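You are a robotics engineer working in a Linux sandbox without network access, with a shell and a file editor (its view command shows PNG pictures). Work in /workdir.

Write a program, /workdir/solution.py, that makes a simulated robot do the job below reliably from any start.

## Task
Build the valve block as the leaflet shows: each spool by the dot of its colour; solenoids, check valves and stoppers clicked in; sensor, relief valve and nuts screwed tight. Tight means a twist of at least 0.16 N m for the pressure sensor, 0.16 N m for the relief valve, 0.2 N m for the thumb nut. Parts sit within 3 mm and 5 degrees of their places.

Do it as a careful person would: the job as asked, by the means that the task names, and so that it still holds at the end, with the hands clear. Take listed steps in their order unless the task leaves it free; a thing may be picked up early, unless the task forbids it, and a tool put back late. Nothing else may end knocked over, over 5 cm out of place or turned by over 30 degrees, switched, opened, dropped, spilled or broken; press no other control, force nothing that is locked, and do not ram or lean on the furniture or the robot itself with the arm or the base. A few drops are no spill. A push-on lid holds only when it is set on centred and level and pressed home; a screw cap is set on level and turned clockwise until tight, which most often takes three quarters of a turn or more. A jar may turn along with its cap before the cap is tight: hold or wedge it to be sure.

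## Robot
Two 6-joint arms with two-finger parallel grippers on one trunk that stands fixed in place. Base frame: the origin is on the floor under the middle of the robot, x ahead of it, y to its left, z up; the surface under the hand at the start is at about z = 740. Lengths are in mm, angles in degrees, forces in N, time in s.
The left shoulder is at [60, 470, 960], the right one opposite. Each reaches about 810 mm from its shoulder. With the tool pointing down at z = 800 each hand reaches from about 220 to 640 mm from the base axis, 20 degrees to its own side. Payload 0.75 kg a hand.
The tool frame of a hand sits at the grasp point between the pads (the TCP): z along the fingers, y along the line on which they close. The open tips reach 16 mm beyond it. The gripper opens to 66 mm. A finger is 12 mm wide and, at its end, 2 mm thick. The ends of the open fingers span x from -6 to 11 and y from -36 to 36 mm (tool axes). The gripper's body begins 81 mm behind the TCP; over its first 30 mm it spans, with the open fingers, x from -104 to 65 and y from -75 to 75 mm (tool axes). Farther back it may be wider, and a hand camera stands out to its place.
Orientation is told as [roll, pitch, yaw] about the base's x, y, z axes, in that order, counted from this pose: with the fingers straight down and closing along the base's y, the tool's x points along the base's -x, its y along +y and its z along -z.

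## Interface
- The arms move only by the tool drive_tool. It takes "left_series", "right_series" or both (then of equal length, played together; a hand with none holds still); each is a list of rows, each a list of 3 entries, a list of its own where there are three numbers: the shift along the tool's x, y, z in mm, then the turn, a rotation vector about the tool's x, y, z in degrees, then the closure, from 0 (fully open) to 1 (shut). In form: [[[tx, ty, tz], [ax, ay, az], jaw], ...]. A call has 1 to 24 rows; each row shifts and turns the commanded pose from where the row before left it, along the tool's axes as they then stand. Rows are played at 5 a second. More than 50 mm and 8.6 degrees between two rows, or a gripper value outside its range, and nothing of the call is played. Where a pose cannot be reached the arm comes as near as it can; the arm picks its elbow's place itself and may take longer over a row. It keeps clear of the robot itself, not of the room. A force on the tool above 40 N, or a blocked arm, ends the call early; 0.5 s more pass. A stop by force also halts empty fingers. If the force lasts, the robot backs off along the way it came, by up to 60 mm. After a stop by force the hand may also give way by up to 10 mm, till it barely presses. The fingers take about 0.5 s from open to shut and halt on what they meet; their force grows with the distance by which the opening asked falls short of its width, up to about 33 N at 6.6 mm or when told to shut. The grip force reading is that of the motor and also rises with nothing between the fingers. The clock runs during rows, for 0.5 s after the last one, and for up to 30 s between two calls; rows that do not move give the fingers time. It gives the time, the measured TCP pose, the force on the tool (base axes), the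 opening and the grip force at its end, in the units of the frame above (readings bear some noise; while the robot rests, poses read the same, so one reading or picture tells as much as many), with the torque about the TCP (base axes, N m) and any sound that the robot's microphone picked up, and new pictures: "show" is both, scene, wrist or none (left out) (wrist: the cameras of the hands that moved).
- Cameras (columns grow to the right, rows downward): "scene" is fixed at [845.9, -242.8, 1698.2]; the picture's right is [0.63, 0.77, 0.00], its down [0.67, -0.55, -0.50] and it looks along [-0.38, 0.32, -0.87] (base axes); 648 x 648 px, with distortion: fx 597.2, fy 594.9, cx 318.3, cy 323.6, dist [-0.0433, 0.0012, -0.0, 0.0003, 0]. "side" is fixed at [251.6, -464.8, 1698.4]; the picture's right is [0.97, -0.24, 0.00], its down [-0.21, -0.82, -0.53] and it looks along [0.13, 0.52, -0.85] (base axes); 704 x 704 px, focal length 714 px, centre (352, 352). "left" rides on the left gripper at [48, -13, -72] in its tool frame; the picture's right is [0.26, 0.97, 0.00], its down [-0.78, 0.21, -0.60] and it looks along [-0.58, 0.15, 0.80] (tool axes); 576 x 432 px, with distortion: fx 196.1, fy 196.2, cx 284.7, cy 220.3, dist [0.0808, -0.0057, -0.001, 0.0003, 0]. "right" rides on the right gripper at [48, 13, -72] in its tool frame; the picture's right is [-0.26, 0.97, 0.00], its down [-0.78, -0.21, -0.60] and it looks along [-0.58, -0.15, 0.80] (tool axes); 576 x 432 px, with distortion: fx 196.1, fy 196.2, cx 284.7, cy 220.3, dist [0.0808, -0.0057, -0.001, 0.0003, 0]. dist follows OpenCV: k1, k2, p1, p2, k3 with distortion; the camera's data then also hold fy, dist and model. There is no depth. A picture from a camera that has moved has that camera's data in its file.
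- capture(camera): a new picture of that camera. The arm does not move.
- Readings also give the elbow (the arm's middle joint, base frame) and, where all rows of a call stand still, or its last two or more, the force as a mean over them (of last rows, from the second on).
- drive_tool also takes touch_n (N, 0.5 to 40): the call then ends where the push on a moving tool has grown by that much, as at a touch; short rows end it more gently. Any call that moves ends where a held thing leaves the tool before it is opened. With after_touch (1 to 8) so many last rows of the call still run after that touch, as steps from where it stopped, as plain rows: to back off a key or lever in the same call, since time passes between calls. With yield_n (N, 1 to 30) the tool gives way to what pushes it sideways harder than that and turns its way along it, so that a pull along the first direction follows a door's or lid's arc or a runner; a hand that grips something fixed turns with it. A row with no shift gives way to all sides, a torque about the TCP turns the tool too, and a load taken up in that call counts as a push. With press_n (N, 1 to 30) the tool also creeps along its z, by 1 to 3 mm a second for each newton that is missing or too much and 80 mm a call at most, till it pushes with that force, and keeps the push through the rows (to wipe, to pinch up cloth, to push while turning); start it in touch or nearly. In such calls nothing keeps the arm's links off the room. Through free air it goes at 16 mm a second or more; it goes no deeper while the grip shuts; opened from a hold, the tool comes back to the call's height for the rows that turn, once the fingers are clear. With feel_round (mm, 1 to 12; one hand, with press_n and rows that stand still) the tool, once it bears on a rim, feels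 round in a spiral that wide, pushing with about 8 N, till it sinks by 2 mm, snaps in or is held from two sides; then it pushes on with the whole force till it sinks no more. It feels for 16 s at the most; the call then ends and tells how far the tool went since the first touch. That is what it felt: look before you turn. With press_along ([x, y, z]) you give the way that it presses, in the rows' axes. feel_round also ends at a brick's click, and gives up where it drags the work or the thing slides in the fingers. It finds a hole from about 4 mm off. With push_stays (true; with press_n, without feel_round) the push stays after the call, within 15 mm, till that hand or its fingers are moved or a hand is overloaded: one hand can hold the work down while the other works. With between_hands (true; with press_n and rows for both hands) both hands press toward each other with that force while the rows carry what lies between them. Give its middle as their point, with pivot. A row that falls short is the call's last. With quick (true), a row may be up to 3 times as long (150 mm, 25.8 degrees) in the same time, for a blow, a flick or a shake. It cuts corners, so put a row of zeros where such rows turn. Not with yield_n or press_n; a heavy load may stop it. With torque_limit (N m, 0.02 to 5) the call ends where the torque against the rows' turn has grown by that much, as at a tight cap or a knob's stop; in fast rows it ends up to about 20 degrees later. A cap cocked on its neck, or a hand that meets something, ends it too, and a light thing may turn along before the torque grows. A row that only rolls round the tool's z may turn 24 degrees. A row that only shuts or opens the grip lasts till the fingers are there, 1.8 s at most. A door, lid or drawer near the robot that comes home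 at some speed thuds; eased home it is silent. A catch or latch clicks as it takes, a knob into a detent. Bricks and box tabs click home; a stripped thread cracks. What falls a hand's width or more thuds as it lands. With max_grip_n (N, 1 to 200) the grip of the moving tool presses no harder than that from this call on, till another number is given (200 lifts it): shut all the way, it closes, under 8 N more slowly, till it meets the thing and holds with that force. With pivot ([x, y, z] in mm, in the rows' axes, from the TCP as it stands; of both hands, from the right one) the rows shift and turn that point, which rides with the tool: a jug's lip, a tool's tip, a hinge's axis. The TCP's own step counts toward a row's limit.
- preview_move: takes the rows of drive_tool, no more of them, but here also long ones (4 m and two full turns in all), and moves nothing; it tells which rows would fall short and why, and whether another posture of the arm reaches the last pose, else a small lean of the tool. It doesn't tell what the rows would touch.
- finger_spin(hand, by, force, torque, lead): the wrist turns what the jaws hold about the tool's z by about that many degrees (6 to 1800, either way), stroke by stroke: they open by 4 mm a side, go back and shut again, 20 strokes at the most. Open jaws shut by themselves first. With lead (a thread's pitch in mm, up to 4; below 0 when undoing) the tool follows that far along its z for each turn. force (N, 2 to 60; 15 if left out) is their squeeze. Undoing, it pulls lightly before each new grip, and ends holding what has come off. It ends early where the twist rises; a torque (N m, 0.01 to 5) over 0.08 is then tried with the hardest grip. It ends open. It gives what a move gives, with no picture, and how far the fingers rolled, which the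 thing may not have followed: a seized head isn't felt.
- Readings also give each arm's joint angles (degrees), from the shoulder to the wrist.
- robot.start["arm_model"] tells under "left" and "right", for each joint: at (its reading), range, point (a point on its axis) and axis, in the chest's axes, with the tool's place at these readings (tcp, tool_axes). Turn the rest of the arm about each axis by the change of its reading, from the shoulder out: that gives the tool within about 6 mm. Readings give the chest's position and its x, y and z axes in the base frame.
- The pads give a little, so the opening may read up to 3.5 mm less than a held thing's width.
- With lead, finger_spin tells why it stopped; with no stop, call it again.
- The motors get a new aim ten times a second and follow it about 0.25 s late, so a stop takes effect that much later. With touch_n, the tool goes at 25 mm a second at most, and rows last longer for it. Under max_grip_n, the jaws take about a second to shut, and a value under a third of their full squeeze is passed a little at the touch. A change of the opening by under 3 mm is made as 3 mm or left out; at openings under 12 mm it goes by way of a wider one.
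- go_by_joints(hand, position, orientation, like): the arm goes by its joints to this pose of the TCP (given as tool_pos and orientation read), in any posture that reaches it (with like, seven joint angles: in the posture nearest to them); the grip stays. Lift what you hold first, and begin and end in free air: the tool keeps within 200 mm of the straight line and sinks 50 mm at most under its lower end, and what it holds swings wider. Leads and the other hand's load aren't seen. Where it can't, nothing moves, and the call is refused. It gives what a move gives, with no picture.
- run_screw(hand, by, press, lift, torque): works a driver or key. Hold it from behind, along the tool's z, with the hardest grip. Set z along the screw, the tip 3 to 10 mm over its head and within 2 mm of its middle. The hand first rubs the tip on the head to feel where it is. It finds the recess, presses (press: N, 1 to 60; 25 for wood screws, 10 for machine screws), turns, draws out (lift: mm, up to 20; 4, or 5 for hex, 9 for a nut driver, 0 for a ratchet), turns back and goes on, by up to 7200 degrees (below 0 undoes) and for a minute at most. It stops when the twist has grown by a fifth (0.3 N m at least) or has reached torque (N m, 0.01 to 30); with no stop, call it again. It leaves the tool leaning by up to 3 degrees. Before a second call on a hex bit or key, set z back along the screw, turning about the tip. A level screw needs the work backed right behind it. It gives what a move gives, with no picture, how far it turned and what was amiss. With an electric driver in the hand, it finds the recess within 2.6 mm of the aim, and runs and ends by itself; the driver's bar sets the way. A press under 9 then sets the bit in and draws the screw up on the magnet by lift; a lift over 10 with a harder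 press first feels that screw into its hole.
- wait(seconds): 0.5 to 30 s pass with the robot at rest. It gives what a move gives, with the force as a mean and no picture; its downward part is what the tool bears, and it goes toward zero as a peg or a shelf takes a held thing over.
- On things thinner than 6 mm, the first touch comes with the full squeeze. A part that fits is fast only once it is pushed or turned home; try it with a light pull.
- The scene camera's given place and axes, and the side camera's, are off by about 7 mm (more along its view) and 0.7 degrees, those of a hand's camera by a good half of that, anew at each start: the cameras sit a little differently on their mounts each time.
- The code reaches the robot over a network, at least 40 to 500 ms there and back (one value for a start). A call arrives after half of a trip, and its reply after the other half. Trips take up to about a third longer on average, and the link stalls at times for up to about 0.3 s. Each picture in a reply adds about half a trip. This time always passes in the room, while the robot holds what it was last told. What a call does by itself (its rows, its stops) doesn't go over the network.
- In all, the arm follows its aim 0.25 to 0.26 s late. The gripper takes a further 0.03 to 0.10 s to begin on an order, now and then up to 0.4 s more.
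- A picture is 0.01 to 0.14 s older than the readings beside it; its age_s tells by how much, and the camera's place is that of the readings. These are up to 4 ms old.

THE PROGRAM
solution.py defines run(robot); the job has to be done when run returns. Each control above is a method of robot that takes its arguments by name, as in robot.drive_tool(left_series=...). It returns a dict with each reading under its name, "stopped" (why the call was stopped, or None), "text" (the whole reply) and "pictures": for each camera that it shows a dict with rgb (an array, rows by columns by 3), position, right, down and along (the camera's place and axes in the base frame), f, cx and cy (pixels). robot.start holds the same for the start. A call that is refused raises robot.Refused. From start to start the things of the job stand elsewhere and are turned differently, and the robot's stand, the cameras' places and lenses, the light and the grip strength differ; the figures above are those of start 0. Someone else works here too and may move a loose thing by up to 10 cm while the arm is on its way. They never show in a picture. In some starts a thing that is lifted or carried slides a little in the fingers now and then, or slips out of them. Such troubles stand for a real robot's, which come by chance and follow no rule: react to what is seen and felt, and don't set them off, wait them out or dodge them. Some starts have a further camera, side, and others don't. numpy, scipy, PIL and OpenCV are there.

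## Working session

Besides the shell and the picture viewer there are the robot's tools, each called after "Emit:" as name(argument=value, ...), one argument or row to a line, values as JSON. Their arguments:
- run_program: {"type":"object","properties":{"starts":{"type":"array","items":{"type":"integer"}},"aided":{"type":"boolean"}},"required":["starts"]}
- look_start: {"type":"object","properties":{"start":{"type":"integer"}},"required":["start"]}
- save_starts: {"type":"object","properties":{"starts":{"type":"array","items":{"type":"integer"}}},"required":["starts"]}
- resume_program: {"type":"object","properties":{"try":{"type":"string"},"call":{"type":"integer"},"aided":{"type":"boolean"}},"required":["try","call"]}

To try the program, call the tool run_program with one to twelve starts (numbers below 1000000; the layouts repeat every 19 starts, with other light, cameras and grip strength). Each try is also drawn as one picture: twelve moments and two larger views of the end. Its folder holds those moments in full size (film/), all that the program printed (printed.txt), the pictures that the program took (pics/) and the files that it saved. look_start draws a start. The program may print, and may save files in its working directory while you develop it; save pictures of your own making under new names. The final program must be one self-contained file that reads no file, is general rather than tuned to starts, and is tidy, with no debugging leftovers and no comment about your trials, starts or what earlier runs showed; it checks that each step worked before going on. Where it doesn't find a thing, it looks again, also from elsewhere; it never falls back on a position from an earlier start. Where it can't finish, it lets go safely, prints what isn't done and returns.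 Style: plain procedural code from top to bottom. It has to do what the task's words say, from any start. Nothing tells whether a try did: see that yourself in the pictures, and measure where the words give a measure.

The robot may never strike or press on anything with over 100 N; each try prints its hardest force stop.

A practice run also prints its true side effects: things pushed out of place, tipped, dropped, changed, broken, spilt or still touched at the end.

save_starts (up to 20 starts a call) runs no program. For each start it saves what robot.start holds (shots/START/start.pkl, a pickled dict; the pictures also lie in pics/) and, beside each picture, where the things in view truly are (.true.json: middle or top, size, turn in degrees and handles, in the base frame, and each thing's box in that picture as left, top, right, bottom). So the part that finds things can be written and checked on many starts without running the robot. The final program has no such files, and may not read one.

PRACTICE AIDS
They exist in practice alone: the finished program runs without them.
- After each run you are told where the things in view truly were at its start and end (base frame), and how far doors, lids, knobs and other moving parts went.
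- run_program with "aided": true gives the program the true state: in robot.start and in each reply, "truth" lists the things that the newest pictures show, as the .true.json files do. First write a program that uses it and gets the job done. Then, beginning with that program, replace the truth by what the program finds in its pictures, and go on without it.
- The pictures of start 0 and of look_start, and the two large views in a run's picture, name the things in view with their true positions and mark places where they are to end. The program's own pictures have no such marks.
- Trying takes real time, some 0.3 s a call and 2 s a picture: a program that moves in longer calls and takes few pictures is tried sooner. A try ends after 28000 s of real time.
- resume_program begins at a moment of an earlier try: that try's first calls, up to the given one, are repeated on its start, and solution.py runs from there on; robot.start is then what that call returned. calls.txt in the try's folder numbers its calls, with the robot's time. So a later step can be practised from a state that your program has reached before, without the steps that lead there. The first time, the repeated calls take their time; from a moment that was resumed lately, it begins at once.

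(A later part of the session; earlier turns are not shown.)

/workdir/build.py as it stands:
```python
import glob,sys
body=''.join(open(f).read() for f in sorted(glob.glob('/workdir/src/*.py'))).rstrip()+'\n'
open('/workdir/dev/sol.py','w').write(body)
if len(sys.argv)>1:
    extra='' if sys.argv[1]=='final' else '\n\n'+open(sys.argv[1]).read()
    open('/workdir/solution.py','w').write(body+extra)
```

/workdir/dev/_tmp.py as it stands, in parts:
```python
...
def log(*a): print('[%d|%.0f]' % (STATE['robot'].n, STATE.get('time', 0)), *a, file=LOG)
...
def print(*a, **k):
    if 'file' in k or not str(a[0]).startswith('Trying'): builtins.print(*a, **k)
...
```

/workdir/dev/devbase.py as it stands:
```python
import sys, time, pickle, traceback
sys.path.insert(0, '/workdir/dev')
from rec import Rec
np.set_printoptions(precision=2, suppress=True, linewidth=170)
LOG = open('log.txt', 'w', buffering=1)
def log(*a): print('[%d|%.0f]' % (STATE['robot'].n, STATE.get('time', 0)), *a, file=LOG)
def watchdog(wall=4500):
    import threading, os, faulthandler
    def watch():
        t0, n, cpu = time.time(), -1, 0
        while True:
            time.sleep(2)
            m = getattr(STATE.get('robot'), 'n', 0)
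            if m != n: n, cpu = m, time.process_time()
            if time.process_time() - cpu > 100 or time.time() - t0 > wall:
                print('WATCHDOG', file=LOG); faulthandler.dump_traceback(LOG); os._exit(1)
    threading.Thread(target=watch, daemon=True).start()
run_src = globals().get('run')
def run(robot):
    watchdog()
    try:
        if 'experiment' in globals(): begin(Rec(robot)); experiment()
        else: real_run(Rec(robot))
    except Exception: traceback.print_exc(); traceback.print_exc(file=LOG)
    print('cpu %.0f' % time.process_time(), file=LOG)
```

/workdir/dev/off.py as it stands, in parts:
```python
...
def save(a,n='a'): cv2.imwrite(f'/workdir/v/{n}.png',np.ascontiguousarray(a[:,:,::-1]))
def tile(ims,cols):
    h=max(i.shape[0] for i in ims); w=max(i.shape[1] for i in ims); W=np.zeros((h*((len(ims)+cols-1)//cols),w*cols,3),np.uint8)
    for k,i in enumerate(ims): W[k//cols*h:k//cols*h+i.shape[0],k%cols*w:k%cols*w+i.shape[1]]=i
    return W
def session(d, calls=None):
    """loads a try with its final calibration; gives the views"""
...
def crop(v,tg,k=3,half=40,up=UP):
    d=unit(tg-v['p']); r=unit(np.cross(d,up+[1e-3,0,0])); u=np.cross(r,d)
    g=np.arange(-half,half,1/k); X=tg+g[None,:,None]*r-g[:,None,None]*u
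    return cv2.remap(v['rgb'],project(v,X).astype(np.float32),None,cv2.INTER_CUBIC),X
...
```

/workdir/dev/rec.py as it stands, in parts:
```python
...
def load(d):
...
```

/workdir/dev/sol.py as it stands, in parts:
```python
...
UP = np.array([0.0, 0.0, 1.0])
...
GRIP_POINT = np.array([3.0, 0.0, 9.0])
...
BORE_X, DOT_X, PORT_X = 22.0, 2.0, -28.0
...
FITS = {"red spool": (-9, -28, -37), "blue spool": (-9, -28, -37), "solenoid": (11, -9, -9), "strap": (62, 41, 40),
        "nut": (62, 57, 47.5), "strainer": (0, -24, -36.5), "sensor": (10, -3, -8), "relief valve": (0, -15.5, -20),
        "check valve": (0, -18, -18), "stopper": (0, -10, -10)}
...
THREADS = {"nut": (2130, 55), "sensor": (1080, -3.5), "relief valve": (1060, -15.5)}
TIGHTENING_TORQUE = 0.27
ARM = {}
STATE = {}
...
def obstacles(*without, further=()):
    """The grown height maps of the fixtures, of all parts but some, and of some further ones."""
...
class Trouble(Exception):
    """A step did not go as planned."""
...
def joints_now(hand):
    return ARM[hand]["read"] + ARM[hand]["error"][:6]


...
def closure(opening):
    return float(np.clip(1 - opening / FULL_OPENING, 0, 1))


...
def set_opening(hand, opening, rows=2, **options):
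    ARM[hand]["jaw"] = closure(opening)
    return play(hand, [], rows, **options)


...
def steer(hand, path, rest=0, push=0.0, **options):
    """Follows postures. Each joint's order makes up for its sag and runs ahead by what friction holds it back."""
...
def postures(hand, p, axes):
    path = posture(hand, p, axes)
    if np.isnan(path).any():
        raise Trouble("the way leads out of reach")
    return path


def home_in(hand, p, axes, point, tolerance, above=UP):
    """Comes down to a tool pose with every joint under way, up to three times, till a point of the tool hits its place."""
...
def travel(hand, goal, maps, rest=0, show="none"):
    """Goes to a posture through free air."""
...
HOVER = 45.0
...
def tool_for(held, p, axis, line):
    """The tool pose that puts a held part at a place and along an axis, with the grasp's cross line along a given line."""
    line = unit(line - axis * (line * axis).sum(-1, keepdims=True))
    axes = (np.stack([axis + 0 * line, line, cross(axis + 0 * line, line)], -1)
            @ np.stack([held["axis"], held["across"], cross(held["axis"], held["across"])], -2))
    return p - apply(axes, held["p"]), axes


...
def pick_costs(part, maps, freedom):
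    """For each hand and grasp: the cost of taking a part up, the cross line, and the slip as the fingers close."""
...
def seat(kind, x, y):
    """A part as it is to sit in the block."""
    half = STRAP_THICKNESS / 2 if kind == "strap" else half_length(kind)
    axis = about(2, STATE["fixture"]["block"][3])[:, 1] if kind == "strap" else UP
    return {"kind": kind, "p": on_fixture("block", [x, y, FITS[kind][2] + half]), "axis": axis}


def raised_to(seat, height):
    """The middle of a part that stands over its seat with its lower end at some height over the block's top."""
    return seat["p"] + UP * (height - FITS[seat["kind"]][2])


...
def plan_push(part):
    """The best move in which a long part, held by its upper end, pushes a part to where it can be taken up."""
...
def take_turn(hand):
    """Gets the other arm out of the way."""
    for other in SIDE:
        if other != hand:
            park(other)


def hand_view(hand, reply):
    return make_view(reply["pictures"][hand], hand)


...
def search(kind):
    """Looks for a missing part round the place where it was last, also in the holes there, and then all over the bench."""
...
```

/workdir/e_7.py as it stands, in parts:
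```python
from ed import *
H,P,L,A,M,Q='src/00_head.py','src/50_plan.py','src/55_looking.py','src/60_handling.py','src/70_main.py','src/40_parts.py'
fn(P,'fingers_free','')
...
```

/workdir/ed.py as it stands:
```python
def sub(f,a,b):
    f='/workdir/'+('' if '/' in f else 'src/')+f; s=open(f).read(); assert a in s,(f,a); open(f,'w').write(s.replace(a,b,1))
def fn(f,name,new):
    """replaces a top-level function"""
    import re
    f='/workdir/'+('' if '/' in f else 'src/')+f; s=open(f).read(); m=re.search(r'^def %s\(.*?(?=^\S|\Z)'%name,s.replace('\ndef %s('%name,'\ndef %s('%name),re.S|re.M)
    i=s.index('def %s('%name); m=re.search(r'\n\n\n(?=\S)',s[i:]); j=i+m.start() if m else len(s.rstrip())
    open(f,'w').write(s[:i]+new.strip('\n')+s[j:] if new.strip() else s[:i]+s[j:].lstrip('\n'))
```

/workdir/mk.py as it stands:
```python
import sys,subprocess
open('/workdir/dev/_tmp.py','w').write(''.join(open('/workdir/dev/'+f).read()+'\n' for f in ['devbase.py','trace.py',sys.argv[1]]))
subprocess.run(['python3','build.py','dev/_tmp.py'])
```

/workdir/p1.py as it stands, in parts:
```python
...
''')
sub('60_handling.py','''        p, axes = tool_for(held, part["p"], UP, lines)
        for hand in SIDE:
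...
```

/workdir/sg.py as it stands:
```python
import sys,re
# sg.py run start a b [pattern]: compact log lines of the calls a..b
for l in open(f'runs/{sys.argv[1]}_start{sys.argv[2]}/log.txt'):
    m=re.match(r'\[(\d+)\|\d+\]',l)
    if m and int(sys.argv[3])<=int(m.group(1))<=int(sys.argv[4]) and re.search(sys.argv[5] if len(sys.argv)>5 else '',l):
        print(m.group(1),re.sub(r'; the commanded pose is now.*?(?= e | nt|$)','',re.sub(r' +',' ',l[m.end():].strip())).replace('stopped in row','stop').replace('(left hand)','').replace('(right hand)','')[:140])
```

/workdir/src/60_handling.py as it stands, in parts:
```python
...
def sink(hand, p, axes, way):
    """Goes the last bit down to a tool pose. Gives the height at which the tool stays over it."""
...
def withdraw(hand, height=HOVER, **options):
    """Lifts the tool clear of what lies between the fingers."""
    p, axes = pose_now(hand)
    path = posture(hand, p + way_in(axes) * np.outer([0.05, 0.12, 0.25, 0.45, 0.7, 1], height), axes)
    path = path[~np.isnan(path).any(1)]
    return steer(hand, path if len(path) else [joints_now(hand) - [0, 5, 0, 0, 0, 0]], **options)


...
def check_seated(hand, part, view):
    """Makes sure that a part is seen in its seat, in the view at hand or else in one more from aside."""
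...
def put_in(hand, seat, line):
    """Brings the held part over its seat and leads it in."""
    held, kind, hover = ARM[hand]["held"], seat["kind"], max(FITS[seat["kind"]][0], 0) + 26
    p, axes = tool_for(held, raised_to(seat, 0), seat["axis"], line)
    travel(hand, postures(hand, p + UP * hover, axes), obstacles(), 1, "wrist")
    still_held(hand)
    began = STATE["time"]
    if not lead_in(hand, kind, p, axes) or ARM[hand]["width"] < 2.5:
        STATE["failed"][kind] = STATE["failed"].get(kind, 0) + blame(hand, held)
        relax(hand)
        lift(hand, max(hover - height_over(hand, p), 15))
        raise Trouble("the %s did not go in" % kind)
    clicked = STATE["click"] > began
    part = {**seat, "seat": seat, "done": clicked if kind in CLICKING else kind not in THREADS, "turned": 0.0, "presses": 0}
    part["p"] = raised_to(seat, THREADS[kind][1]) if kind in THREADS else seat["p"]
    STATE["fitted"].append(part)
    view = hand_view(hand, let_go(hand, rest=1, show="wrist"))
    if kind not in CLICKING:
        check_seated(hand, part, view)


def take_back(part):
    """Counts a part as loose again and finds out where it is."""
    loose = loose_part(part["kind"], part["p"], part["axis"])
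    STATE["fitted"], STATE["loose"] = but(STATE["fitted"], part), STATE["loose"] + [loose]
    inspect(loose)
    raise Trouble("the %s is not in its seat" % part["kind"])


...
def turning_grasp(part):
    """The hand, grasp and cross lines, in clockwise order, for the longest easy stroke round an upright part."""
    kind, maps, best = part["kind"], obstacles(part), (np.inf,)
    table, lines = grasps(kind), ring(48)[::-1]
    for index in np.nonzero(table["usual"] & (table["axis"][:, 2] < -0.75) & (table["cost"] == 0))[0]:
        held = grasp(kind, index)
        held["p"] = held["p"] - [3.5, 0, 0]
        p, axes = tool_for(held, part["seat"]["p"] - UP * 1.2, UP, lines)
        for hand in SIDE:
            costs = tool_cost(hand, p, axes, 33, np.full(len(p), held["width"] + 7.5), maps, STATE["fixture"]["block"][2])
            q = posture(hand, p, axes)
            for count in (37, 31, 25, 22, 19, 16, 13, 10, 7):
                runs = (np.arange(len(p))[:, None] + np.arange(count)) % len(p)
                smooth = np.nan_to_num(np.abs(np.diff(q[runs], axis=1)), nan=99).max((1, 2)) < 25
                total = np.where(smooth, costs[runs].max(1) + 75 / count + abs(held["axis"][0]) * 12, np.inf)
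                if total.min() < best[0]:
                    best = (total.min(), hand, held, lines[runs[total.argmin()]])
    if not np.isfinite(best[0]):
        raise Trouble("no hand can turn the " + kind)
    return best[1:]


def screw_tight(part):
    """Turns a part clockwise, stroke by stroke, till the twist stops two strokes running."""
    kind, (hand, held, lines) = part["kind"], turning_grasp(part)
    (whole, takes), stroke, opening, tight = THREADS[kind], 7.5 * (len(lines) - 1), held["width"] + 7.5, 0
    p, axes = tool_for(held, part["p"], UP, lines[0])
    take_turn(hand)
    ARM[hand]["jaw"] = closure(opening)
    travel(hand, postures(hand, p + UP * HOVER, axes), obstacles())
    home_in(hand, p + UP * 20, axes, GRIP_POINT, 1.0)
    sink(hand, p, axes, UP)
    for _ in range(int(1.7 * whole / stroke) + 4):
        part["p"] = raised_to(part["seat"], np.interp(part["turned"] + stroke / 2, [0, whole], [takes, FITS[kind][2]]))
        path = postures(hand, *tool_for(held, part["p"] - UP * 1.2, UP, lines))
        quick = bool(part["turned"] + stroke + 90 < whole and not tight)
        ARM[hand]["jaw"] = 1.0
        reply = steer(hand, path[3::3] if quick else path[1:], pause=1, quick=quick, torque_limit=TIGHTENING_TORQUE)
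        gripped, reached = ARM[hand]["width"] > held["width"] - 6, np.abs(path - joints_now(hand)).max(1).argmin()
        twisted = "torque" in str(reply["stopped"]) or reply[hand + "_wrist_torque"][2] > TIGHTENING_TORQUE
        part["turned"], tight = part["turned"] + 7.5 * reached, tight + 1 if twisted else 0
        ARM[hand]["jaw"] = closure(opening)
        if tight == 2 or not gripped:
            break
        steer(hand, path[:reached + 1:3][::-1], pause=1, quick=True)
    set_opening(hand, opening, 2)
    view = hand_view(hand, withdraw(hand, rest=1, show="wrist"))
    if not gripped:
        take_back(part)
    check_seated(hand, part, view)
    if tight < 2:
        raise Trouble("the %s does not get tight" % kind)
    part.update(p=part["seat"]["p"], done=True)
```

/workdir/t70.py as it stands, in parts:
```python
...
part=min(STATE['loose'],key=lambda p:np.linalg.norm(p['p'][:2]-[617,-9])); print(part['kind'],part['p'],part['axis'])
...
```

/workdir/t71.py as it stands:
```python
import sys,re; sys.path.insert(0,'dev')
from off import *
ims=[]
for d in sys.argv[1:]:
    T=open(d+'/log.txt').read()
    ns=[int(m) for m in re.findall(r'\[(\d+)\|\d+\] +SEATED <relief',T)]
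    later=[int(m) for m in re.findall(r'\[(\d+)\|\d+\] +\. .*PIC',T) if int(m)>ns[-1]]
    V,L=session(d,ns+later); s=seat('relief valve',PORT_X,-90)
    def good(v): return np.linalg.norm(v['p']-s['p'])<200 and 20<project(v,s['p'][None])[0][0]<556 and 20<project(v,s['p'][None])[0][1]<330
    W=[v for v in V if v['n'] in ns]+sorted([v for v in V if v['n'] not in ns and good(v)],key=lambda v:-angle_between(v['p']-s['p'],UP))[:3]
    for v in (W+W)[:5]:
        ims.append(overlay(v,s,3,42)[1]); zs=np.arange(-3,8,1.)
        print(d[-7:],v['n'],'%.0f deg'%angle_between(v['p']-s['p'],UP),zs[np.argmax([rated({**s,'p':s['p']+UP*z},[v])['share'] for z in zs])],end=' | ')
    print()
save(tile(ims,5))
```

View /workdir/v/a.png

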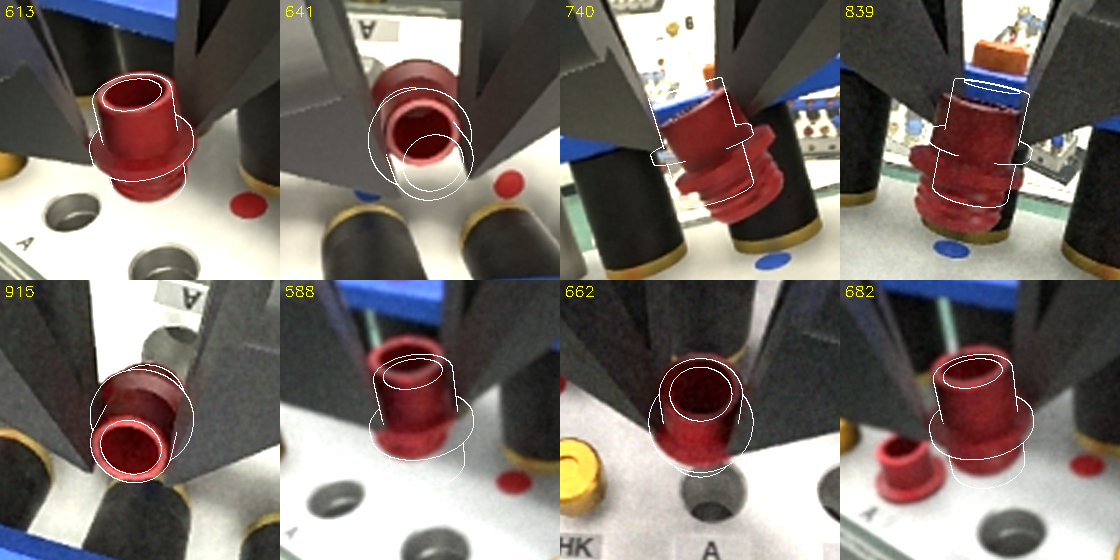

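```bash
cd /workdir && sed -i "s/\[v\])\['share'\]/[free_pixels(v,[])])['share']/; s/V,L=session(d,ns+later);/V,L=session(d,ns+later); STATE['fitted']=[];/" t71.py && python3 t71.py runs/026_start41 runs/026_start39 runs/026_start47 && echo ok
```

```text
start41 491 35 deg 2.0 | start41 511 19 deg -3.0 | start41 601 83 deg 2.0 | start41 604 83 deg 2.0 | start41 541 75 deg -3.0 | 
start39 482 24 deg 1.0 | start39 515 26 deg 0.0 | start39 633 69 deg -3.0 | start39 641 56 deg -1.0 | start39 649 55 deg -2.0 | 
start47 445 44 deg 3.0 | start47 477 23 deg 0.0 | start47 551 68 deg 3.0 | start47 557 60 deg 3.0 | start47 605 33 deg 0.0 | 
ok
```

View /workdir/v/a.png

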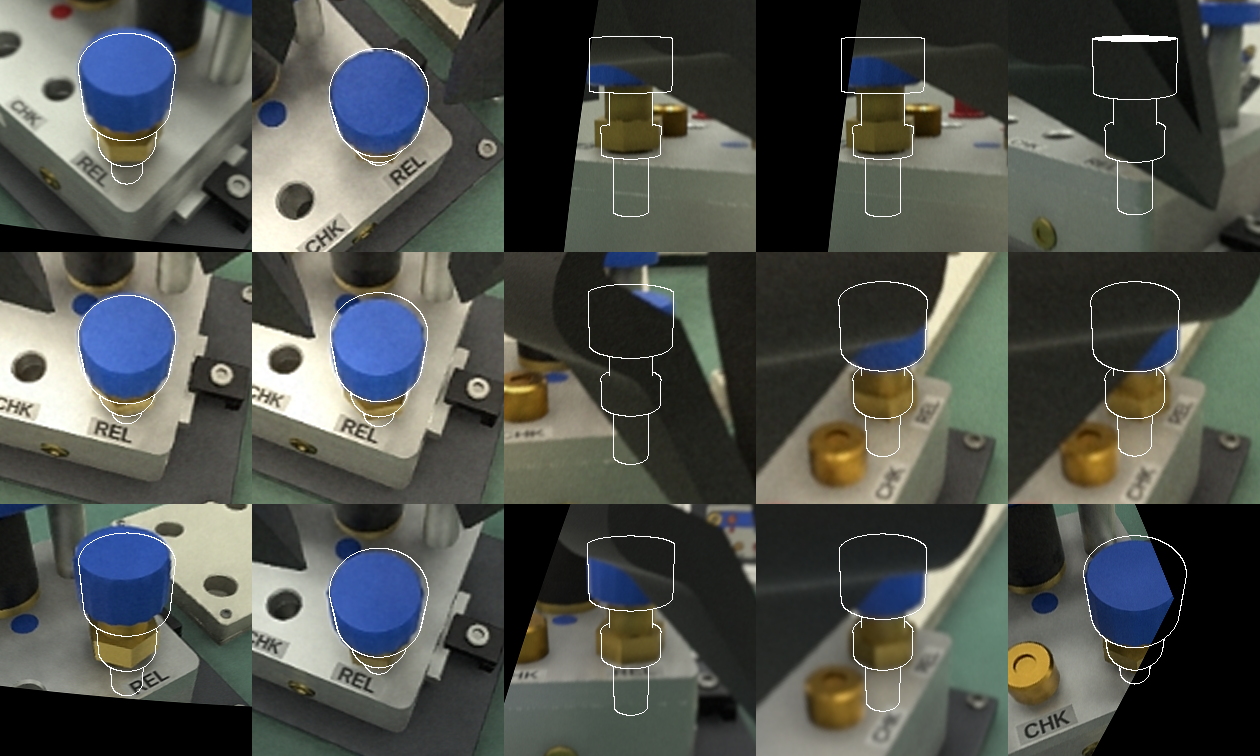

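```bash
cd /workdir && cat > t72.py <<'E'
import sys,re; sys.path.insert(0,'dev')
from off import *
ims=[]
for d,ns in (('runs/026_start41',[601,604]),('runs/026_start47',[551])):
    V,L=session(d,ns); s=seat('relief valve',PORT_X,-90)
    for v in V: ims.append(crop(v,s['p']-UP*5,8,26)[0])
save(tile(ims,3))
E
python3 t72.py; grep -h -B7 "SEATED <relief" runs/026_start{39,47,44}/log.txt | grep -E "T0\.[2-9]|stop" | sed 's/  */ /g' | cut -c1-170; python3 - <<'E'
import sys; sys.path.insert(0,'/workdir/dev')
from rec import load
L=load('/workdir/runs/026_start41')
for e in L[495:511]: print(e['n'],e['rep']['left_joint angles'],e['rep']['left_wrist_torque'],e['rep'].get('heard'),len(e['kw']['left_series']), e['kw']['left_series'][-1][1])
E
```

```text
[509|1272] . r 13 -30.1,-88.9,33.0 m -0.6,0.2,-1.8 F 1,3,6 T-0.37 w25.7 stopped in row 13 (right hand): the torque grew by the amount asked; the commanded pose is nt
[512|1276] . r 13 -30.9,-91.0,32.5 m -1.3,-1.8,-2.2 F 2,2,5 T-0.36 w25.4 stopped in row 4 (right hand): the torque grew by the amount asked; the commanded pose is nt
[471|1256] . r 13 -29.0,-88.1,33.7 m -0.5,1.5,-1.2 F -3,-4,-0 T0.00 w25.4 stopped in row 13 (right hand): the torque grew by the amount asked; the commanded pose is nt
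[474|1262] . r 13 -28.4,-89.5,33.8 m -0.0,-0.0,-0.9 F 2,1,2 T-0.34 w25.7 stopped in row 4 (right hand): the torque grew by the amount asked; the commanded pose is nt
[473|1278] . l 14 -29.7,-89.1,35.3 m -0.1,-0.1,0.5 F 0,0,-2 T-0.26 w25.4 stopped in row 14 (left hand): the torque grew by the amount asked; the commanded pose is nt
[476|1283] . l 14 -30.3,-90.4,34.9 m -0.8,-1.4,0.1 F -2,2,-4 T-0.27 w25.7 stopped in row 4 (left hand): the torque grew by the amount asked; the commanded pose is n nt
495 [44.5, 54.8, 0.0, 43.8, 1.8, 81.1, 80.0] [0.0, 0.02, 0.0] None 5 [0.0, -0.0, -0.01]
496 [44.5, 55.3, 0.0, 43.8, 1.8, 81.1, 80.0] [0.0, 0.02, 0.01] None 1 [0.0, -0.0, -0.01]
497 [44.5, 55.4, 0.0, 43.8, 1.5, 81.1, -9.6] [0.12, -0.03, 0.04] None 5 [0.0, -0.0, 22.5]
498 [44.5, 55.4, 0.0, 43.3, 1.5, 81.3, 79.6] [0.02, -0.01, -0.03] None 6 [0.0, 0.0, -22.5]
499 [44.5, 55.4, 0.0, 43.4, 1.5, 81.3, -9.8] [0.01, -0.02, 0.02] None 5 [0.0, 0.0, 22.5]
500 [44.5, 55.4, 0.0, 43.3, 1.6, 81.3, 79.8] [0.01, -0.02, 0.02] None 6 [0.0, 0.0, -22.5]
501 [44.5, 55.4, 0.0, 43.4, 1.5, 81.4, -9.8] [0.18, 0.1, 0.03] None 5 [0.0, -0.0, 22.5]
502 [44.5, 55.4, 0.0, 43.1, 1.5, 81.4, 79.7] [0.03, 0.0, -0.02] None 6 [-0.0, -0.01, -22.5]
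503 [44.5, 55.3, 0.0, 43.4, 1.5, 81.4, -9.8] [0.14, 0.09, 0.08] None 5 [-0.0, -0.0, 22.5]
504 [44.5, 55.3, 0.0, 43.9, 1.5, 80.7, 79.9] [0.03, -0.01, -0.03] None 6 [0.0, -0.0, -22.5]
505 [44.5, 55.4, 0.0, 43.9, 1.6, 80.8, -9.7] [0.03, 0.15, 0.06] None 5 [-0.0, -0.0, 22.5]
506 [44.5, 55.4, 0.0, 43.8, 1.5, 80.8, 79.6] [0.04, -0.02, -0.02] None 6 [0.0, -0.0, -22.5]
507 [44.4, 55.7, 0.0, 43.5, 1.7, 81.0, -9.4] [-0.46, -0.31, 0.39] None 5 [0.0, -0.0, 22.5]
508 [44.5, 55.7, 0.0, 43.4, 1.5, 81.1, 79.6] [0.06, 0.01, -0.06] None 6 [0.0, -0.0, -22.5]
509 [44.5, 55.6, 0.0, 43.6, 1.5, 80.9, -9.4] [-0.11, -0.13, 0.35] None 14 [0.0, -0.0, 7.5]
510 [44.5, 55.6, 0.0, 43.7, 1.4, 81.0, -10.2] [-0.01, -0.01, 0.12] None 2 [0.0, 0.0, 0.0]
```

View /workdir/v/a.png

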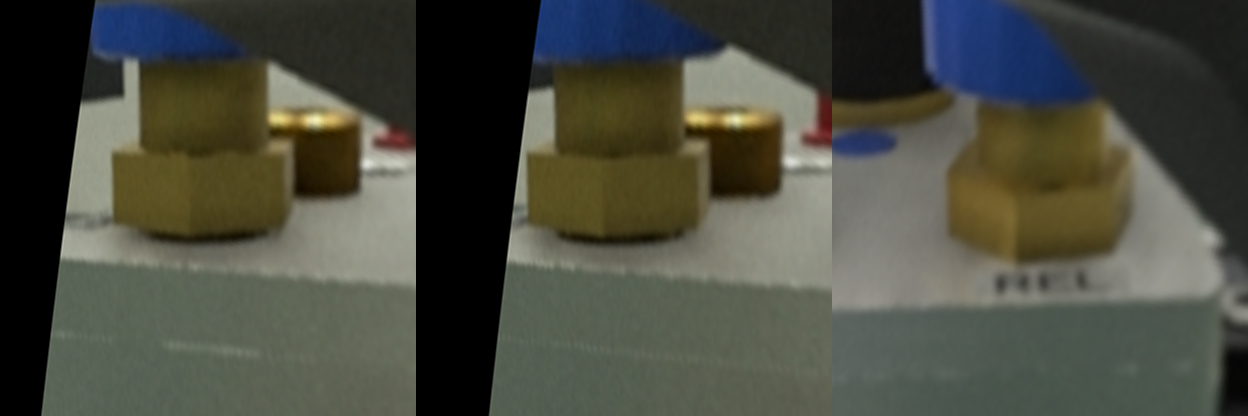

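```bash
cd /workdir && cat > t73.py <<'E'
import sys,re,glob,collections
C=collections.Counter()
for d in sorted(glob.glob('runs/02[1-6]_start*')):
    L=open(d+'/log.txt').read().split('\n'); cur=None
    for l in L:
        if re.search(r'\] +screw_tight',l): cur=[]
        elif cur is not None and 'TURNED' in l:
            k=l.split('TURNED ')[1].rsplit(' ',2)
            if k[2]=='True':
                last=cur[-2:]; C[(k[0],tuple(('early' if 0<r<=6 else 'late' if r else 'none') for r,n,t in last))]+=1
                if not 0<last[-1][0]<=6 or any(r for r,n,t in cur[:-2]): print(d[5:],k,[c for c in cur[:-2] if c[0]],last)
                C['row',last[-1][0]]+=1
            cur=None
        elif cur is not None:
            m=re.search(r'\. [lr] (\d+) .* T(\S+) w(\S+) *(stopped in row (\d+))?',l)
            if m and int(m.group(1))>2:
                w=float(m.group(3))
                if not cur and 'w0' not in locals() or not cur and False: pass
                cur_w=w
                kind=k0 if False else None
                if w<[x for x in [26.9]][0] : cur.append((int(m.group(5) or 0),int(m.group(1)),float(m.group(2))))
for k,v in sorted(C.items(),key=str): print(k,v)
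E
python3 t73.py
```

```text
022_start17 ['nut', '2205.0', 'True'] [] [(6, 24, -0.2), (7, 24, -0.33)]
023_start0 ['nut', '2205.0', 'True'] [] [(6, 24, -0.19), (7, 24, -0.28)]
025_start21 ['nut', '2212.5', 'True'] [] [(6, 24, -0.22), (8, 24, -0.28)]
025_start26 ['nut', '2197.5', 'True'] [] [(6, 24, -0.24), (7, 24, -0.28)]
025_start36 ['relief valve', '1080.0', 'True'] [] [(14, 14, 0.08), (13, 13, -0.3)]
025_start37 ['nut', '2205.0', 'True'] [] [(6, 24, -0.25), (7, 24, -0.28)]
026_start41 ['relief valve', '630.0', 'True'] [] [(0, 5, 0.39), (0, 14, 0.35)]
026_start45 ['nut', '2205.0', 'True'] [] [(6, 24, -0.23), (7, 24, -0.24)]
('nut', ('early', 'early')) 31
('nut', ('early', 'late')) 6
('nut', ('late', 'early')) 43
('nut', ('none', 'early')) 1
('relief valve', ('early', 'early')) 4
('relief valve', ('late', 'early')) 20
('relief valve', ('late', 'late')) 1
('relief valve', ('none', 'early')) 12
('relief valve', ('none', 'none')) 1
('row', 0) 1
('row', 13) 1
('row', 3) 3
('row', 4) 112
('row', 5) 23
('row', 6) 11
('row', 7) 5
('row', 8) 1
('sensor', ('early', 'early')) 3
('sensor', ('late', 'early')) 21
('sensor', ('none', 'early')) 14
```

```bash
cd /workdir && python3 - <<'E'
from ed import *
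fn('60_handling.py','screw_tight','''
def screw_tight(part):
    """Turns a part clockwise, stroke by stroke, till it has run down its thread and the twist stops two fresh strokes at once."""
    kind, (hand, held, lines) = part["kind"], turning_grasp(part)
    (whole, takes), stroke, opening, stops = THREADS[kind], 7.5 * (len(lines) - 1), held["width"] + 7.5, 0
    p, axes = tool_for(held, part["p"], UP, lines[0])
    part["attempts"] += 1
    take_turn(hand)
    ARM[hand]["jaw"] = closure(opening)
    travel(hand, postures(hand, p + UP * HOVER, axes), obstacles())
    home_in(hand, p + UP * 20, axes, GRIP_POINT, 1.0)
    sink(hand, p, axes, UP)
    for _ in range(int(1.7 * whole / stroke) + 5):
        part["p"] = raised_to(part["seat"], np.interp(part["turned"] + stroke / 2, [0, whole], [takes, FITS[kind][2]]))
        path = postures(hand, *tool_for(held, part["p"] - UP * 1.2, UP, lines))
        quick = bool(part["turned"] + stroke + 90 < whole and not stops)
        ARM[hand]["jaw"] = 1.0
        reply = steer(hand, path[3::3] if quick else path[1:], pause=1, quick=quick, torque_limit=TIGHTENING_TORQUE)
        gripped, reached = ARM[hand]["width"] > held["width"] - 6, np.abs(path - joints_now(hand)).max(1).argmin()
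        part["turned"] += 7.5 * reached * gripped
        stops = stops + 1 if "torque" in str(reply["stopped"]) and reached < 8 else 0
        ARM[hand]["jaw"] = closure(opening)
        if stops == 2 or not gripped:
            break
        steer(hand, path[:reached + 1:3][::-1], pause=1, quick=True)
    set_opening(hand, opening, 2)
    view = hand_view(hand, withdraw(hand, rest=1, show="wrist"))
    if not gripped:
        take_back(part)
    if stops < 2 or part["turned"] < 0.94 * whole and part["attempts"] < 4:
        check_seated(hand, part, view)
        raise Trouble("the %s does not get tight" % kind)
    part.update(p=part["seat"]["p"], done=True)
''')
sub('60_handling.py','''                total = np.where(smooth, costs[runs].max(1) + 75 / count + abs(held["axis"][0]) * 12, np.inf)
''','''                total = np.where(smooth, costs[runs].max(1) + 75 / count + abs(held["axis"][0]) * 12, np.inf)
                total += STATE["random"].random(len(total)) * 5 * part["attempts"]
''')
import re
s=open('src/60_handling.py').read().replace('"presses"','"attempts"'); open('src/60_handling.py','w').write(s)
E
grep -n presses src/*.py dev/trace.py; grep -n "TROUBLE" runs/026_start45/log.txt | cut -c1-150; python3 sg.py 026 45 36 110 'push_|take_up|TROUBLE|measure|stop' | cut -c1-140 | head -30
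```

```text
112:[69|315]    TROUBLE the solenoid did not come up
138:[83|350]    TROUBLE the solenoid did not come up
157:[95|376]    TROUBLE the solenoid did not come up
319:[183|566]   TROUBLE the arm was stopped on its way: stopped in row 8 (left hand): the held thing left the tool; the commanded pose is now the meas
432:[245|708]   TROUBLE the arm was stopped on its way: stopped in row 4 (right hand): the held thing left the tool; the commanded pose is now the mea
36 measure <solenoid 616,-8,754 t90 y-48 sh0.58 sn1.22> 2 e -0.6,-0.8,-0.1 t90 y-48
39 measure <relief valve 577,-297,771 t0 y0 sh0.66 sn1.00> 2 nt
39 push_aside <right relief valve 577,-297,771 b-7 cost 0/23 -> push 25,23,0>
39 take_up <right relief valve 577,-297,771 b-7 cost 0/23 -> push 25,23,0>
58 measure <solenoid 637,10,754 t89 y-47 sh0.52 sn1.09> 2 e 0.3,0.5,-0.2 t90 y42
60 measure <solenoid 638,9,754 t91 y-48 sh0.65 sn1.06> 2 e -0.7,1.2,-0.4 t90 y42
60 take_up <left solenoid 637,10,754 b-135*[ 0 -7] cost 0/41 -> table 526,444,754>
64 . l 6 129.9,76.1,-29.9 m -1.6,2.2,-43.6 F 4,-3,-2 T0.32 w27.2 stop 6 : the force on the tool passed its limit at 40 N (the readings e -1.
68 . l 6 129.2,78.4,-32.0 m -1.1,2.4,-46.2 F 4,-4,-3 T0.35 w35.1 stop 6 : the force on the tool passed its limit at 40 N (the readings
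69 TROUBLE the solenoid did not come up
72 measure <solenoid 642,16,754 t91 y-46 sh0.61 sn1.12> 2 e -1.8,1.0,-0.4 t90 y43
74 measure <solenoid 641,16,754 t91 y-47 sh0.63 sn1.12> 2 e -1.5,0.7,-0.2 t90 y43
74 take_up <left solenoid 641,16,754 b-135* cost 0/37 -> table 526,444,754>
78 . l 6 129.3,78.3,-30.2 m -1.0,3.3,-44.1 F 4,-4,-4 T0.33 w27.4 stop 6 : the force on the tool passed its limit at 40 N (the readings e -0.
82 . l 6 128.7,81.8,-32.7 m -1.1,2.8,-46.6 F 4,-3,-3 T0.33 w35.3 stop 6 : the force on the tool passed its limit at 40 N (the readings
83 TROUBLE the solenoid did not come up
86 measure <solenoid 645,21,754 t91 y-46 sh0.59 sn1.12> 2 e -2.2,1.2,-0.5 t90 y44
86 take_up <left solenoid 645,21,754 b-135* cost 0/37 -> table 526,444,754>
90 . l 6 130.7,83.4,-30.7 m -1.6,3.2,-43.7 F 5,-3,-5 T0.37 w27.4 stop 6 : the force on the tool passed its limit at 40 N (the readings e -0.
94 . l 6 129.4,87.3,-33.2 m -1.4,3.3,-47.0 F 1,-1,-1 T0.37 w35.3 stop 6 : the force on the tool passed its limit at 40 N (the readings
95 TROUBLE the solenoid did not come up
99 measure <red spool 399,103,764 t0 y0 sh0.54 sn0.72> 2 e -1.3,-0.6,-0.4 t0 y-50
99 measure <solenoid 336,102,754 t90 y159 sh0.62 sn0.49> 1 e 0.9,2.6,-0.1 t90 y151
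99 measure <blue spool 442,152,764 t0 y0 sh0.42 sn0.76> 2 e -1.6,-1.8,-0.2 t0 y-3
99 take_up <right red spool 399,103,764 b-30 cost 0/2 -> seat 521,-69,784>
```

```bash
cd /workdir && python3 sg.py 026 45 60 70 | cut -c1-130; python3 - <<'E'
import sys; sys.path.insert(0,'/workdir/dev')
from rec import load
L=load('/workdir/runs/026_start45')
for e in L[60:70]: print(e['n'],e['name'],e['rep']['left_joint angles'],e['rep']['left_orientation'],e['rep']['left_wrist_torque'],e['rep']['stopped'])
E
grep -E "take_up <[a-z]* solenoid 6[3-7]|push_as" runs/026_start45/log.txt | cut -c1-140; cat src/15_world.py | sed -n 95,145p
```

```text
60 . l 7 129.0,74.1,12.8 m -1.2,-1.3,-0.2 F -4,3,0 T0.02 w49.0 PIC
60 review [2] <solenoid 637,10,754 t89 y-47 sh0.52>
60 measure <solenoid 638,9,754 t91 y-48 sh0.65 sn1.06> 2 e -0.7,1.2,-0.4 t90 y42
60 = look_before True
60 take_up <left solenoid 637,10,754 b-135*[ 0 -7] cost 0/41 -> table 526,444,754>
61 . l 6 130.0,74.5,-13.3 m -0.2,-0.9,1.7 F -3,3,2 T-0.01 w58.0
62 . l 5 131.2,74.3,-31.3 m 1.0,-1.1,0.7 F -5,2,2 T0.02 w58.0
63 . l 3 131.4,73.8,-31.3 m 1.3,-1.6,0.7 F -0,1,1 T-0.05 w27.2
64 . l 6 129.9,76.1,-29.9 m -1.6,2.2,-43.6 F 4,-3,-2 T0.32 w27.2 stop 6 : the force on the tool passed its limit at 40 N (the read
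65 . l 0 130.7,76.5,-30.8 m -0.8,2.6,-44.5 F 2,-1,-0 T-0.02 w27.2 e -1.5,1.5,-1.2 t89 y42
66 . l 1 130.7,76.6,-31.1 m -0.0,0.1,-0.3 F 2,-1,-1 T0.01 w27.2 e -1.5,1.4,-1.0 t89 y42
67 . l 2 130.2,76.2,-30.8 m -0.4,-0.3,0.0 F -0,-0,-1 T0.30 w35.1 e -4.0,-1.2,-1.2 t90 y43
68 . l 6 129.2,78.4,-32.0 m -1.1,2.4,-46.2 F 4,-4,-3 T0.35 w35.1 stop 6 : the force on the tool passed its limit at 40 N (the read
69 . l 0 129.1,78.6,-32.1 m -1.1,2.5,-46.3 F -2,2,-0 T-0.01 w35.1
69 TROUBLE the solenoid did not come up
69 set_aside <solenoid 643,13,755 t89 y-47 sh0.60>
69 look_before <left solenoid 643,13,755 b-135* cost 0/34 -> table 526,444,754>
70 . l 0 129.3,78.5,-31.8 m 0.2,-0.1,0.3 F -2,2,-0 T0.07 w35.1
60 drive_tool [35.5, 63.3, 0.0, 44.8, 18.9, 28.6, -23.3] [-2.4, -45.4, -44.6] [-0.05, -0.04, 0.02] None
61 drive_tool [35.3, 66.4, 0.0, 43.7, 20.8, 26.8, -25.4] [-2.6, -45.4, -44.6] [0.02, 0.14, -0.01] None
62 drive_tool [35.3, 69.0, 0.0, 42.0, 21.2, 25.9, -26.2] [-2.2, -45.4, -45.0] [-0.01, 0.02, 0.02] None
63 drive_tool [35.3, 69.1, 0.0, 42.0, 21.6, 25.6, -26.6] [-2.2, -45.7, -45.1] [0.02, 0.03, -0.05] None
64 drive_tool [35.3, 68.5, 0.0, 42.5, 20.4, 26.5, -24.0] [-3.6, -44.7, -43.0] [0.2, -0.05, 0.32] stopped in row 6 (left hand): the force on the tool passed its limit at 40 N (the readings are from after the stop); the commanded pose is now the measured one
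65 go_by_joints [35.3, 68.6, 0.0, 42.4, 20.0, 26.3, -23.7] [-3.2, -44.7, -43.1] [0.03, 0.06, -0.02] None
66 drive_tool [35.3, 68.6, 0.0, 42.5, 19.9, 26.2, -23.7] [-3.2, -44.7, -43.1] [0.04, 0.03, 0.01] None
67 drive_tool [35.3, 68.6, 0.0, 42.4, 20.2, 26.4, -23.8] [-3.4, -44.6, -43.1] [0.11, 0.04, 0.3] None
68 drive_tool [35.3, 68.2, 0.0, 43.3, 19.7, 26.2, -21.4] [-5.2, -44.1, -40.2] [0.21, -0.04, 0.35] stopped in row 6 (left hand): the force on the tool passed its limit at 40 N (the readings are from after the stop); the commanded pose is now the measured one
69 go_by_joints [35.3, 68.2, 0.0, 43.3, 19.6, 26.3, -21.3] [-5.2, -44.0, -40.1] [0.01, 0.02, -0.01] None
[39|244]    push_aside <right relief valve 577,-297,771 b-7 cost 0/23 -> push 25,23,0>
[60|302]   take_up <left solenoid 637,10,754 b-135*[ 0 -7] cost 0/41 -> table 526,444,754>
[74|336]   take_up <left solenoid 641,16,754 b-135* cost 0/37 -> table 526,444,754>
[86|362]   take_up <left solenoid 645,21,754 b-135* cost 0/37 -> table 526,444,754>
[285|812]  take_up <left solenoid 642,24,755 b-142*[ 0 -7] cost 0/41 -> table 372,122,754>
[726|1795] END rss 288 {'survey': 36, 'review': 12, 'inspect': 2, 'make_room': 12, 'set_aside': 20, 'look_before': 31, 'take_up': 9, 'push_a


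def grown(heights):
    """The height map grown by each of the margins."""
    maps = []
    for margin in MARGINS:
        cells = int(round(margin / CELL + 0.1))
        disc = cv2.getStructuringElement(cv2.MORPH_ELLIPSE, (2 * cells + 1,) * 2)
        maps.append(cv2.dilate(heights.astype(np.float32), disc) + np.float32(0.5 * margin))
    return np.stack(maps, -1)


def clearance(maps, points):
    """The margin that each set of points keeps from everything in the maps; negative in a collision."""
    clear = (points[..., 2, None] > height_at(maps, points)).all(-2).sum(-1)
    return np.array((-1.0,) + MARGINS)[clear]


def finger_points(opening):
    """Points on both fingers in the tool frame."""
    points = []
    for z in (16, 12, 8, 4, 0, -6, -12, -18, -25, -33, -42, -52, -63, -75):
        low, high, thick = (np.interp(z, FINGER[:, 0], FINGER[:, k]) for k in (1, 2, 3))
        middle = (low + high) / 2
        outer = [(middle + (x - middle) * 0.8, thick) for x in (low, middle, high)]
        points += [(x, opening / 2 + y, z) for x, y in [(low, 0), (high, 0)] + outer]
    return np.array([np.array(points) * [1, side, 1] for side in (1, -1)])


def body_points(hand):
    if "body" not in ARM[hand]:
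        points = []
        for low, high in BODY:
            axes = [np.linspace(a, b, int((b - a) / 19) + 2) for a, b in zip(low, high)]
            grid = np.stack(np.meshgrid(*axes), -1).reshape(-1, 3)
            points.append(grid[((grid == low) | (grid == high)).any(1)])
        ARM[hand]["body"] = np.concatenate(points) * [1, -SIDE[hand], 1]
    return ARM[hand]["body"]


def arm_clearance(hand, maps, q, extra):
    """Clearance of the gripper's body, the forearm and further points in the tool frame, at many postures."""
    tool, rooms = np.concatenate([body_points(hand), extra.reshape(-1, 3)]).astype(np.float32), []
    for some in np.array_split(q, len(q) // 200 + 1):
        elbow, wrist, p, axes = (a.astype(np.float32) for a in arm_points(hand, some))
        forearm = wrist[:, None] + (elbow - wrist)[:, None] * np.linspace(0, 1, 9, dtype=np.float32)[:, None]
        forearm = (forearm[:, :, None] + (ring(4) * 30 - UP * 35).astype(np.float32)).reshape(len(some), 36, 3)
        rooms.append(clearance(maps, np.concatenate([p[:, None] + tool @ back(axes), forearm], 1)))
    return np.concatenate(rooms)
```

View /workdir/runs/026_start45/my/0060_left.png

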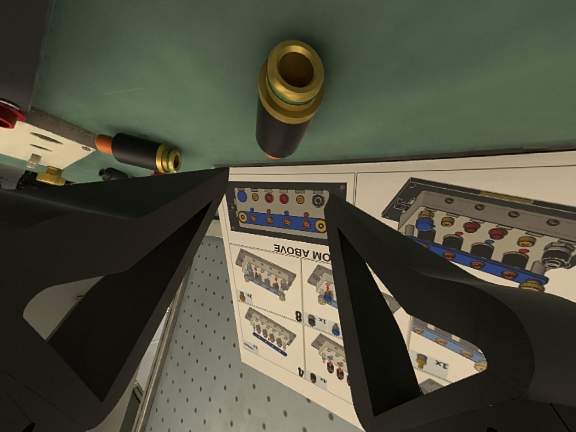

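```bash
cd /workdir && python3 build.py >/dev/null; cat > t74.py <<'E'
exec(open('t70.py').read().split('for name,w in')[0])
w=pe
print(' '.join('%d:%.0f/%.0f'%(l,*[pick_costs({**part,'p':part['p']+w*l},maps,f)[0].min() for f in (2,3)]) for l in range(26,100,4)))
for l in (34,46,58,70,82):
    sol.push_goals=lambda p:[(0,w,l)]
    m=plan_push(part); print(l,round(m['cost'],1),m.get('hand'),m.get('part',{}).get('kind'),m.get('end axis'))
E
python3 t74.py runs/026_start45
```

```text
solenoid [615.31  -8.73 755.02] [ 0.68 -0.73 -0.07]
26:16/16 30:17/17 34:15/15 38:15/15 42:15/15 46:18/17 50:18/15 54:18/15 58:14/13 62:10/10 66:10/10 70:inf/12 74:inf/13 78:19/15 82:19/15 86:11/11 90:20/17 94:17/15 98:15/15
34 6.4 right relief valve [-0.4  -0.33  0.86]
46 6.6 right relief valve [-0.4  -0.33  0.86]
58 12.9 left red spool [-0.39  0.34  0.86]
70 13.0 left red spool [-0.39  0.34  0.86]
82 17.5 left red spool [-0.39  0.34  0.86]
```

```bash
cd /workdir && python3 mk.py e0.py; grep -n "TROUBLE" runs/026_start4[89]/log.txt runs/026_start39/log.txt | sed 's/  */ /g' | cut -c1-110; n=$(grep "TROUBLE" runs/026_start48/log.txt | head -1 | sed 's/^\[\([0-9]*\)|.*/\1/'); python3 sg.py 026 48 $((n-16)) $((n+2)) | cut -c1-125
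```

```text
runs/026_start48/log.txt:274:[169|541] TROUBLE the blue spool is not in its seat
runs/026_start49/log.txt:172:[126|387] TROUBLE the red spool did not go in
runs/026_start49/log.txt:347:[228|594] TROUBLE the solenoid did not go in
runs/026_start49/log.txt:1026:[665|1529] TROUBLE the stopper did not go in
runs/026_start39/log.txt:833:[543|1340] TROUBLE the check valve slipped in the fingers
runs/026_start39/log.txt:982:[623|1513] TROUBLE the stopper did not go in
153 . r 7 24.2,-60.5,45.9 m 1.8,1.0,1.1 F 1,-1,0 T0.01 w10.6 e -0.1,-2.7,0.9 t2 y79
154 . r 5 24.6,-60.2,37.5 m 2.2,1.2,3.7 F -1,0,9 T-0.03 w10.6 e 0.5,-2.9,1.3 t2 y79
155 . r 3 25.1,-60.1,37.5 m 2.6,1.4,3.7 F 1,0,16 T-0.01 w10.6 e -0.0,-3.1,1.3 t2 y79
156 . r 7 22.4,-65.6,46.2 m -1.1,-1.0,1.4 F -1,-1,5 T0.00 w10.7 e 0.9,-2.5,1.6 t2 y79
157 . r 7 26.9,-64.9,46.2 m 3.4,-0.2,1.4 F -1,-1,4 T0.05 w10.6 e 0.4,-2.1,1.6 t2 y79
158 . r 7 26.1,-64.2,46.2 m 2.6,0.4,1.5 F -0,-2,6 T-0.01 w10.6 e -0.0,-2.9,1.6 t2 y79
159 . r 5 24.0,-54.6,39.5 m 0.5,10.0,5.7 F -0,2,1 T-0.01 w10.7 e -0.1,-5.8,2.3 t15 y76
160 . r 3 22.2,-55.1,34.4 m -1.3,9.5,0.6 F 1,4,13 T0.00 w10.6 e -0.1,-6.3,2.4 t15 y76
160 = find_hole 475.6,-262.7,845.3
161 . r 3 23.0,-49.8,31.3 m -0.5,14.8,10.9 F -3,4,14 T0.00 w10.7 e -0.2,-7.8,4.5 t24 y73
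162 . r 3 22.1,-46.3,28.6 m -1.4,18.3,8.3 F -1,7,15 T-0.02 w10.7 e -0.3,-8.5,5.2 t30 y73
163 . r 3 22.4,-45.6,27.8 m -1.1,19.0,7.5 F -1,7,19 T0.02 w10.7 e -0.6,-9.2,6.0 t31 y74
163 feel_for_hole right 475.6,-262.7,845.3
164 . r 1 22.3,-45.4,27.7 m -0.1,0.2,-0.1 F 1,0,2 T-0.04 w10.7 e -0.6,-9.4,6.1 t32 y74
165 . r 3 26.5,-42.0,23.5 m 4.1,3.6,-4.3 F -11,-0,9 T-0.22 w10.6 e -2.0,-10.8,9.4 t46 y76
166 . r 0 26.3,-42.1,24.0 m 3.9,3.4,-3.8 F 0,2,1 T-0.02 w10.6 e -1.8,-10.7,8.8 t46 y77
166 = feel_for_hole 478.4,-240.2,845.3
166 = lead_in True
167 . r 1 26.3,-41.9,24.3 m -0.1,0.3,0.3 F -0,0,-1 T-0.03 w10.6 e -1.7,-10.9,8.6 t46 y77
168 . r 2 27.1,-41.3,24.0 m 0.8,0.8,0.0 F 2,2,-0 T0.00 w20.5 e -4.7,-12.6,8.8 t44 y72
169 . r 7 27.3,-41.2,68.8 m -0.0,0.2,-0.3 F 1,0,-2 T0.00 w20.5 PIC e -0.0,10.0,21.0 t44 y72
169 SEATED <blue spool 474,-264,784 t0 y0 sh-1.00 sn0.35>
169 SEATED <blue spool 474,-264,784 t0 y0 sh-1.00 sn0.35>
169 SEATED <blue spool 474,-264,784 t0 y0 sh-1.00 sn0.35>
169 take_back <blue spool 474,-264,784 t0 y0>
169 inspect <blue spool 474,-264,784 t0 y0 sh0.60>
169 review [0] <blue spool 474,-264,784 t0 y0 sh0.60>
169 TROUBLE the blue spool is not in its seat
169 search blue spool
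170 . r 5 -12.2,-41.9,106.9 m 0.2,1.1,-1.6 F 1,0,-2 T0.05 w65.8 PIC
171 . r 9 9.6,-21.2,107.6 m -0.9,0.2,-0.9 F -2,-2,1 T0.02 w65.8 PIC
```

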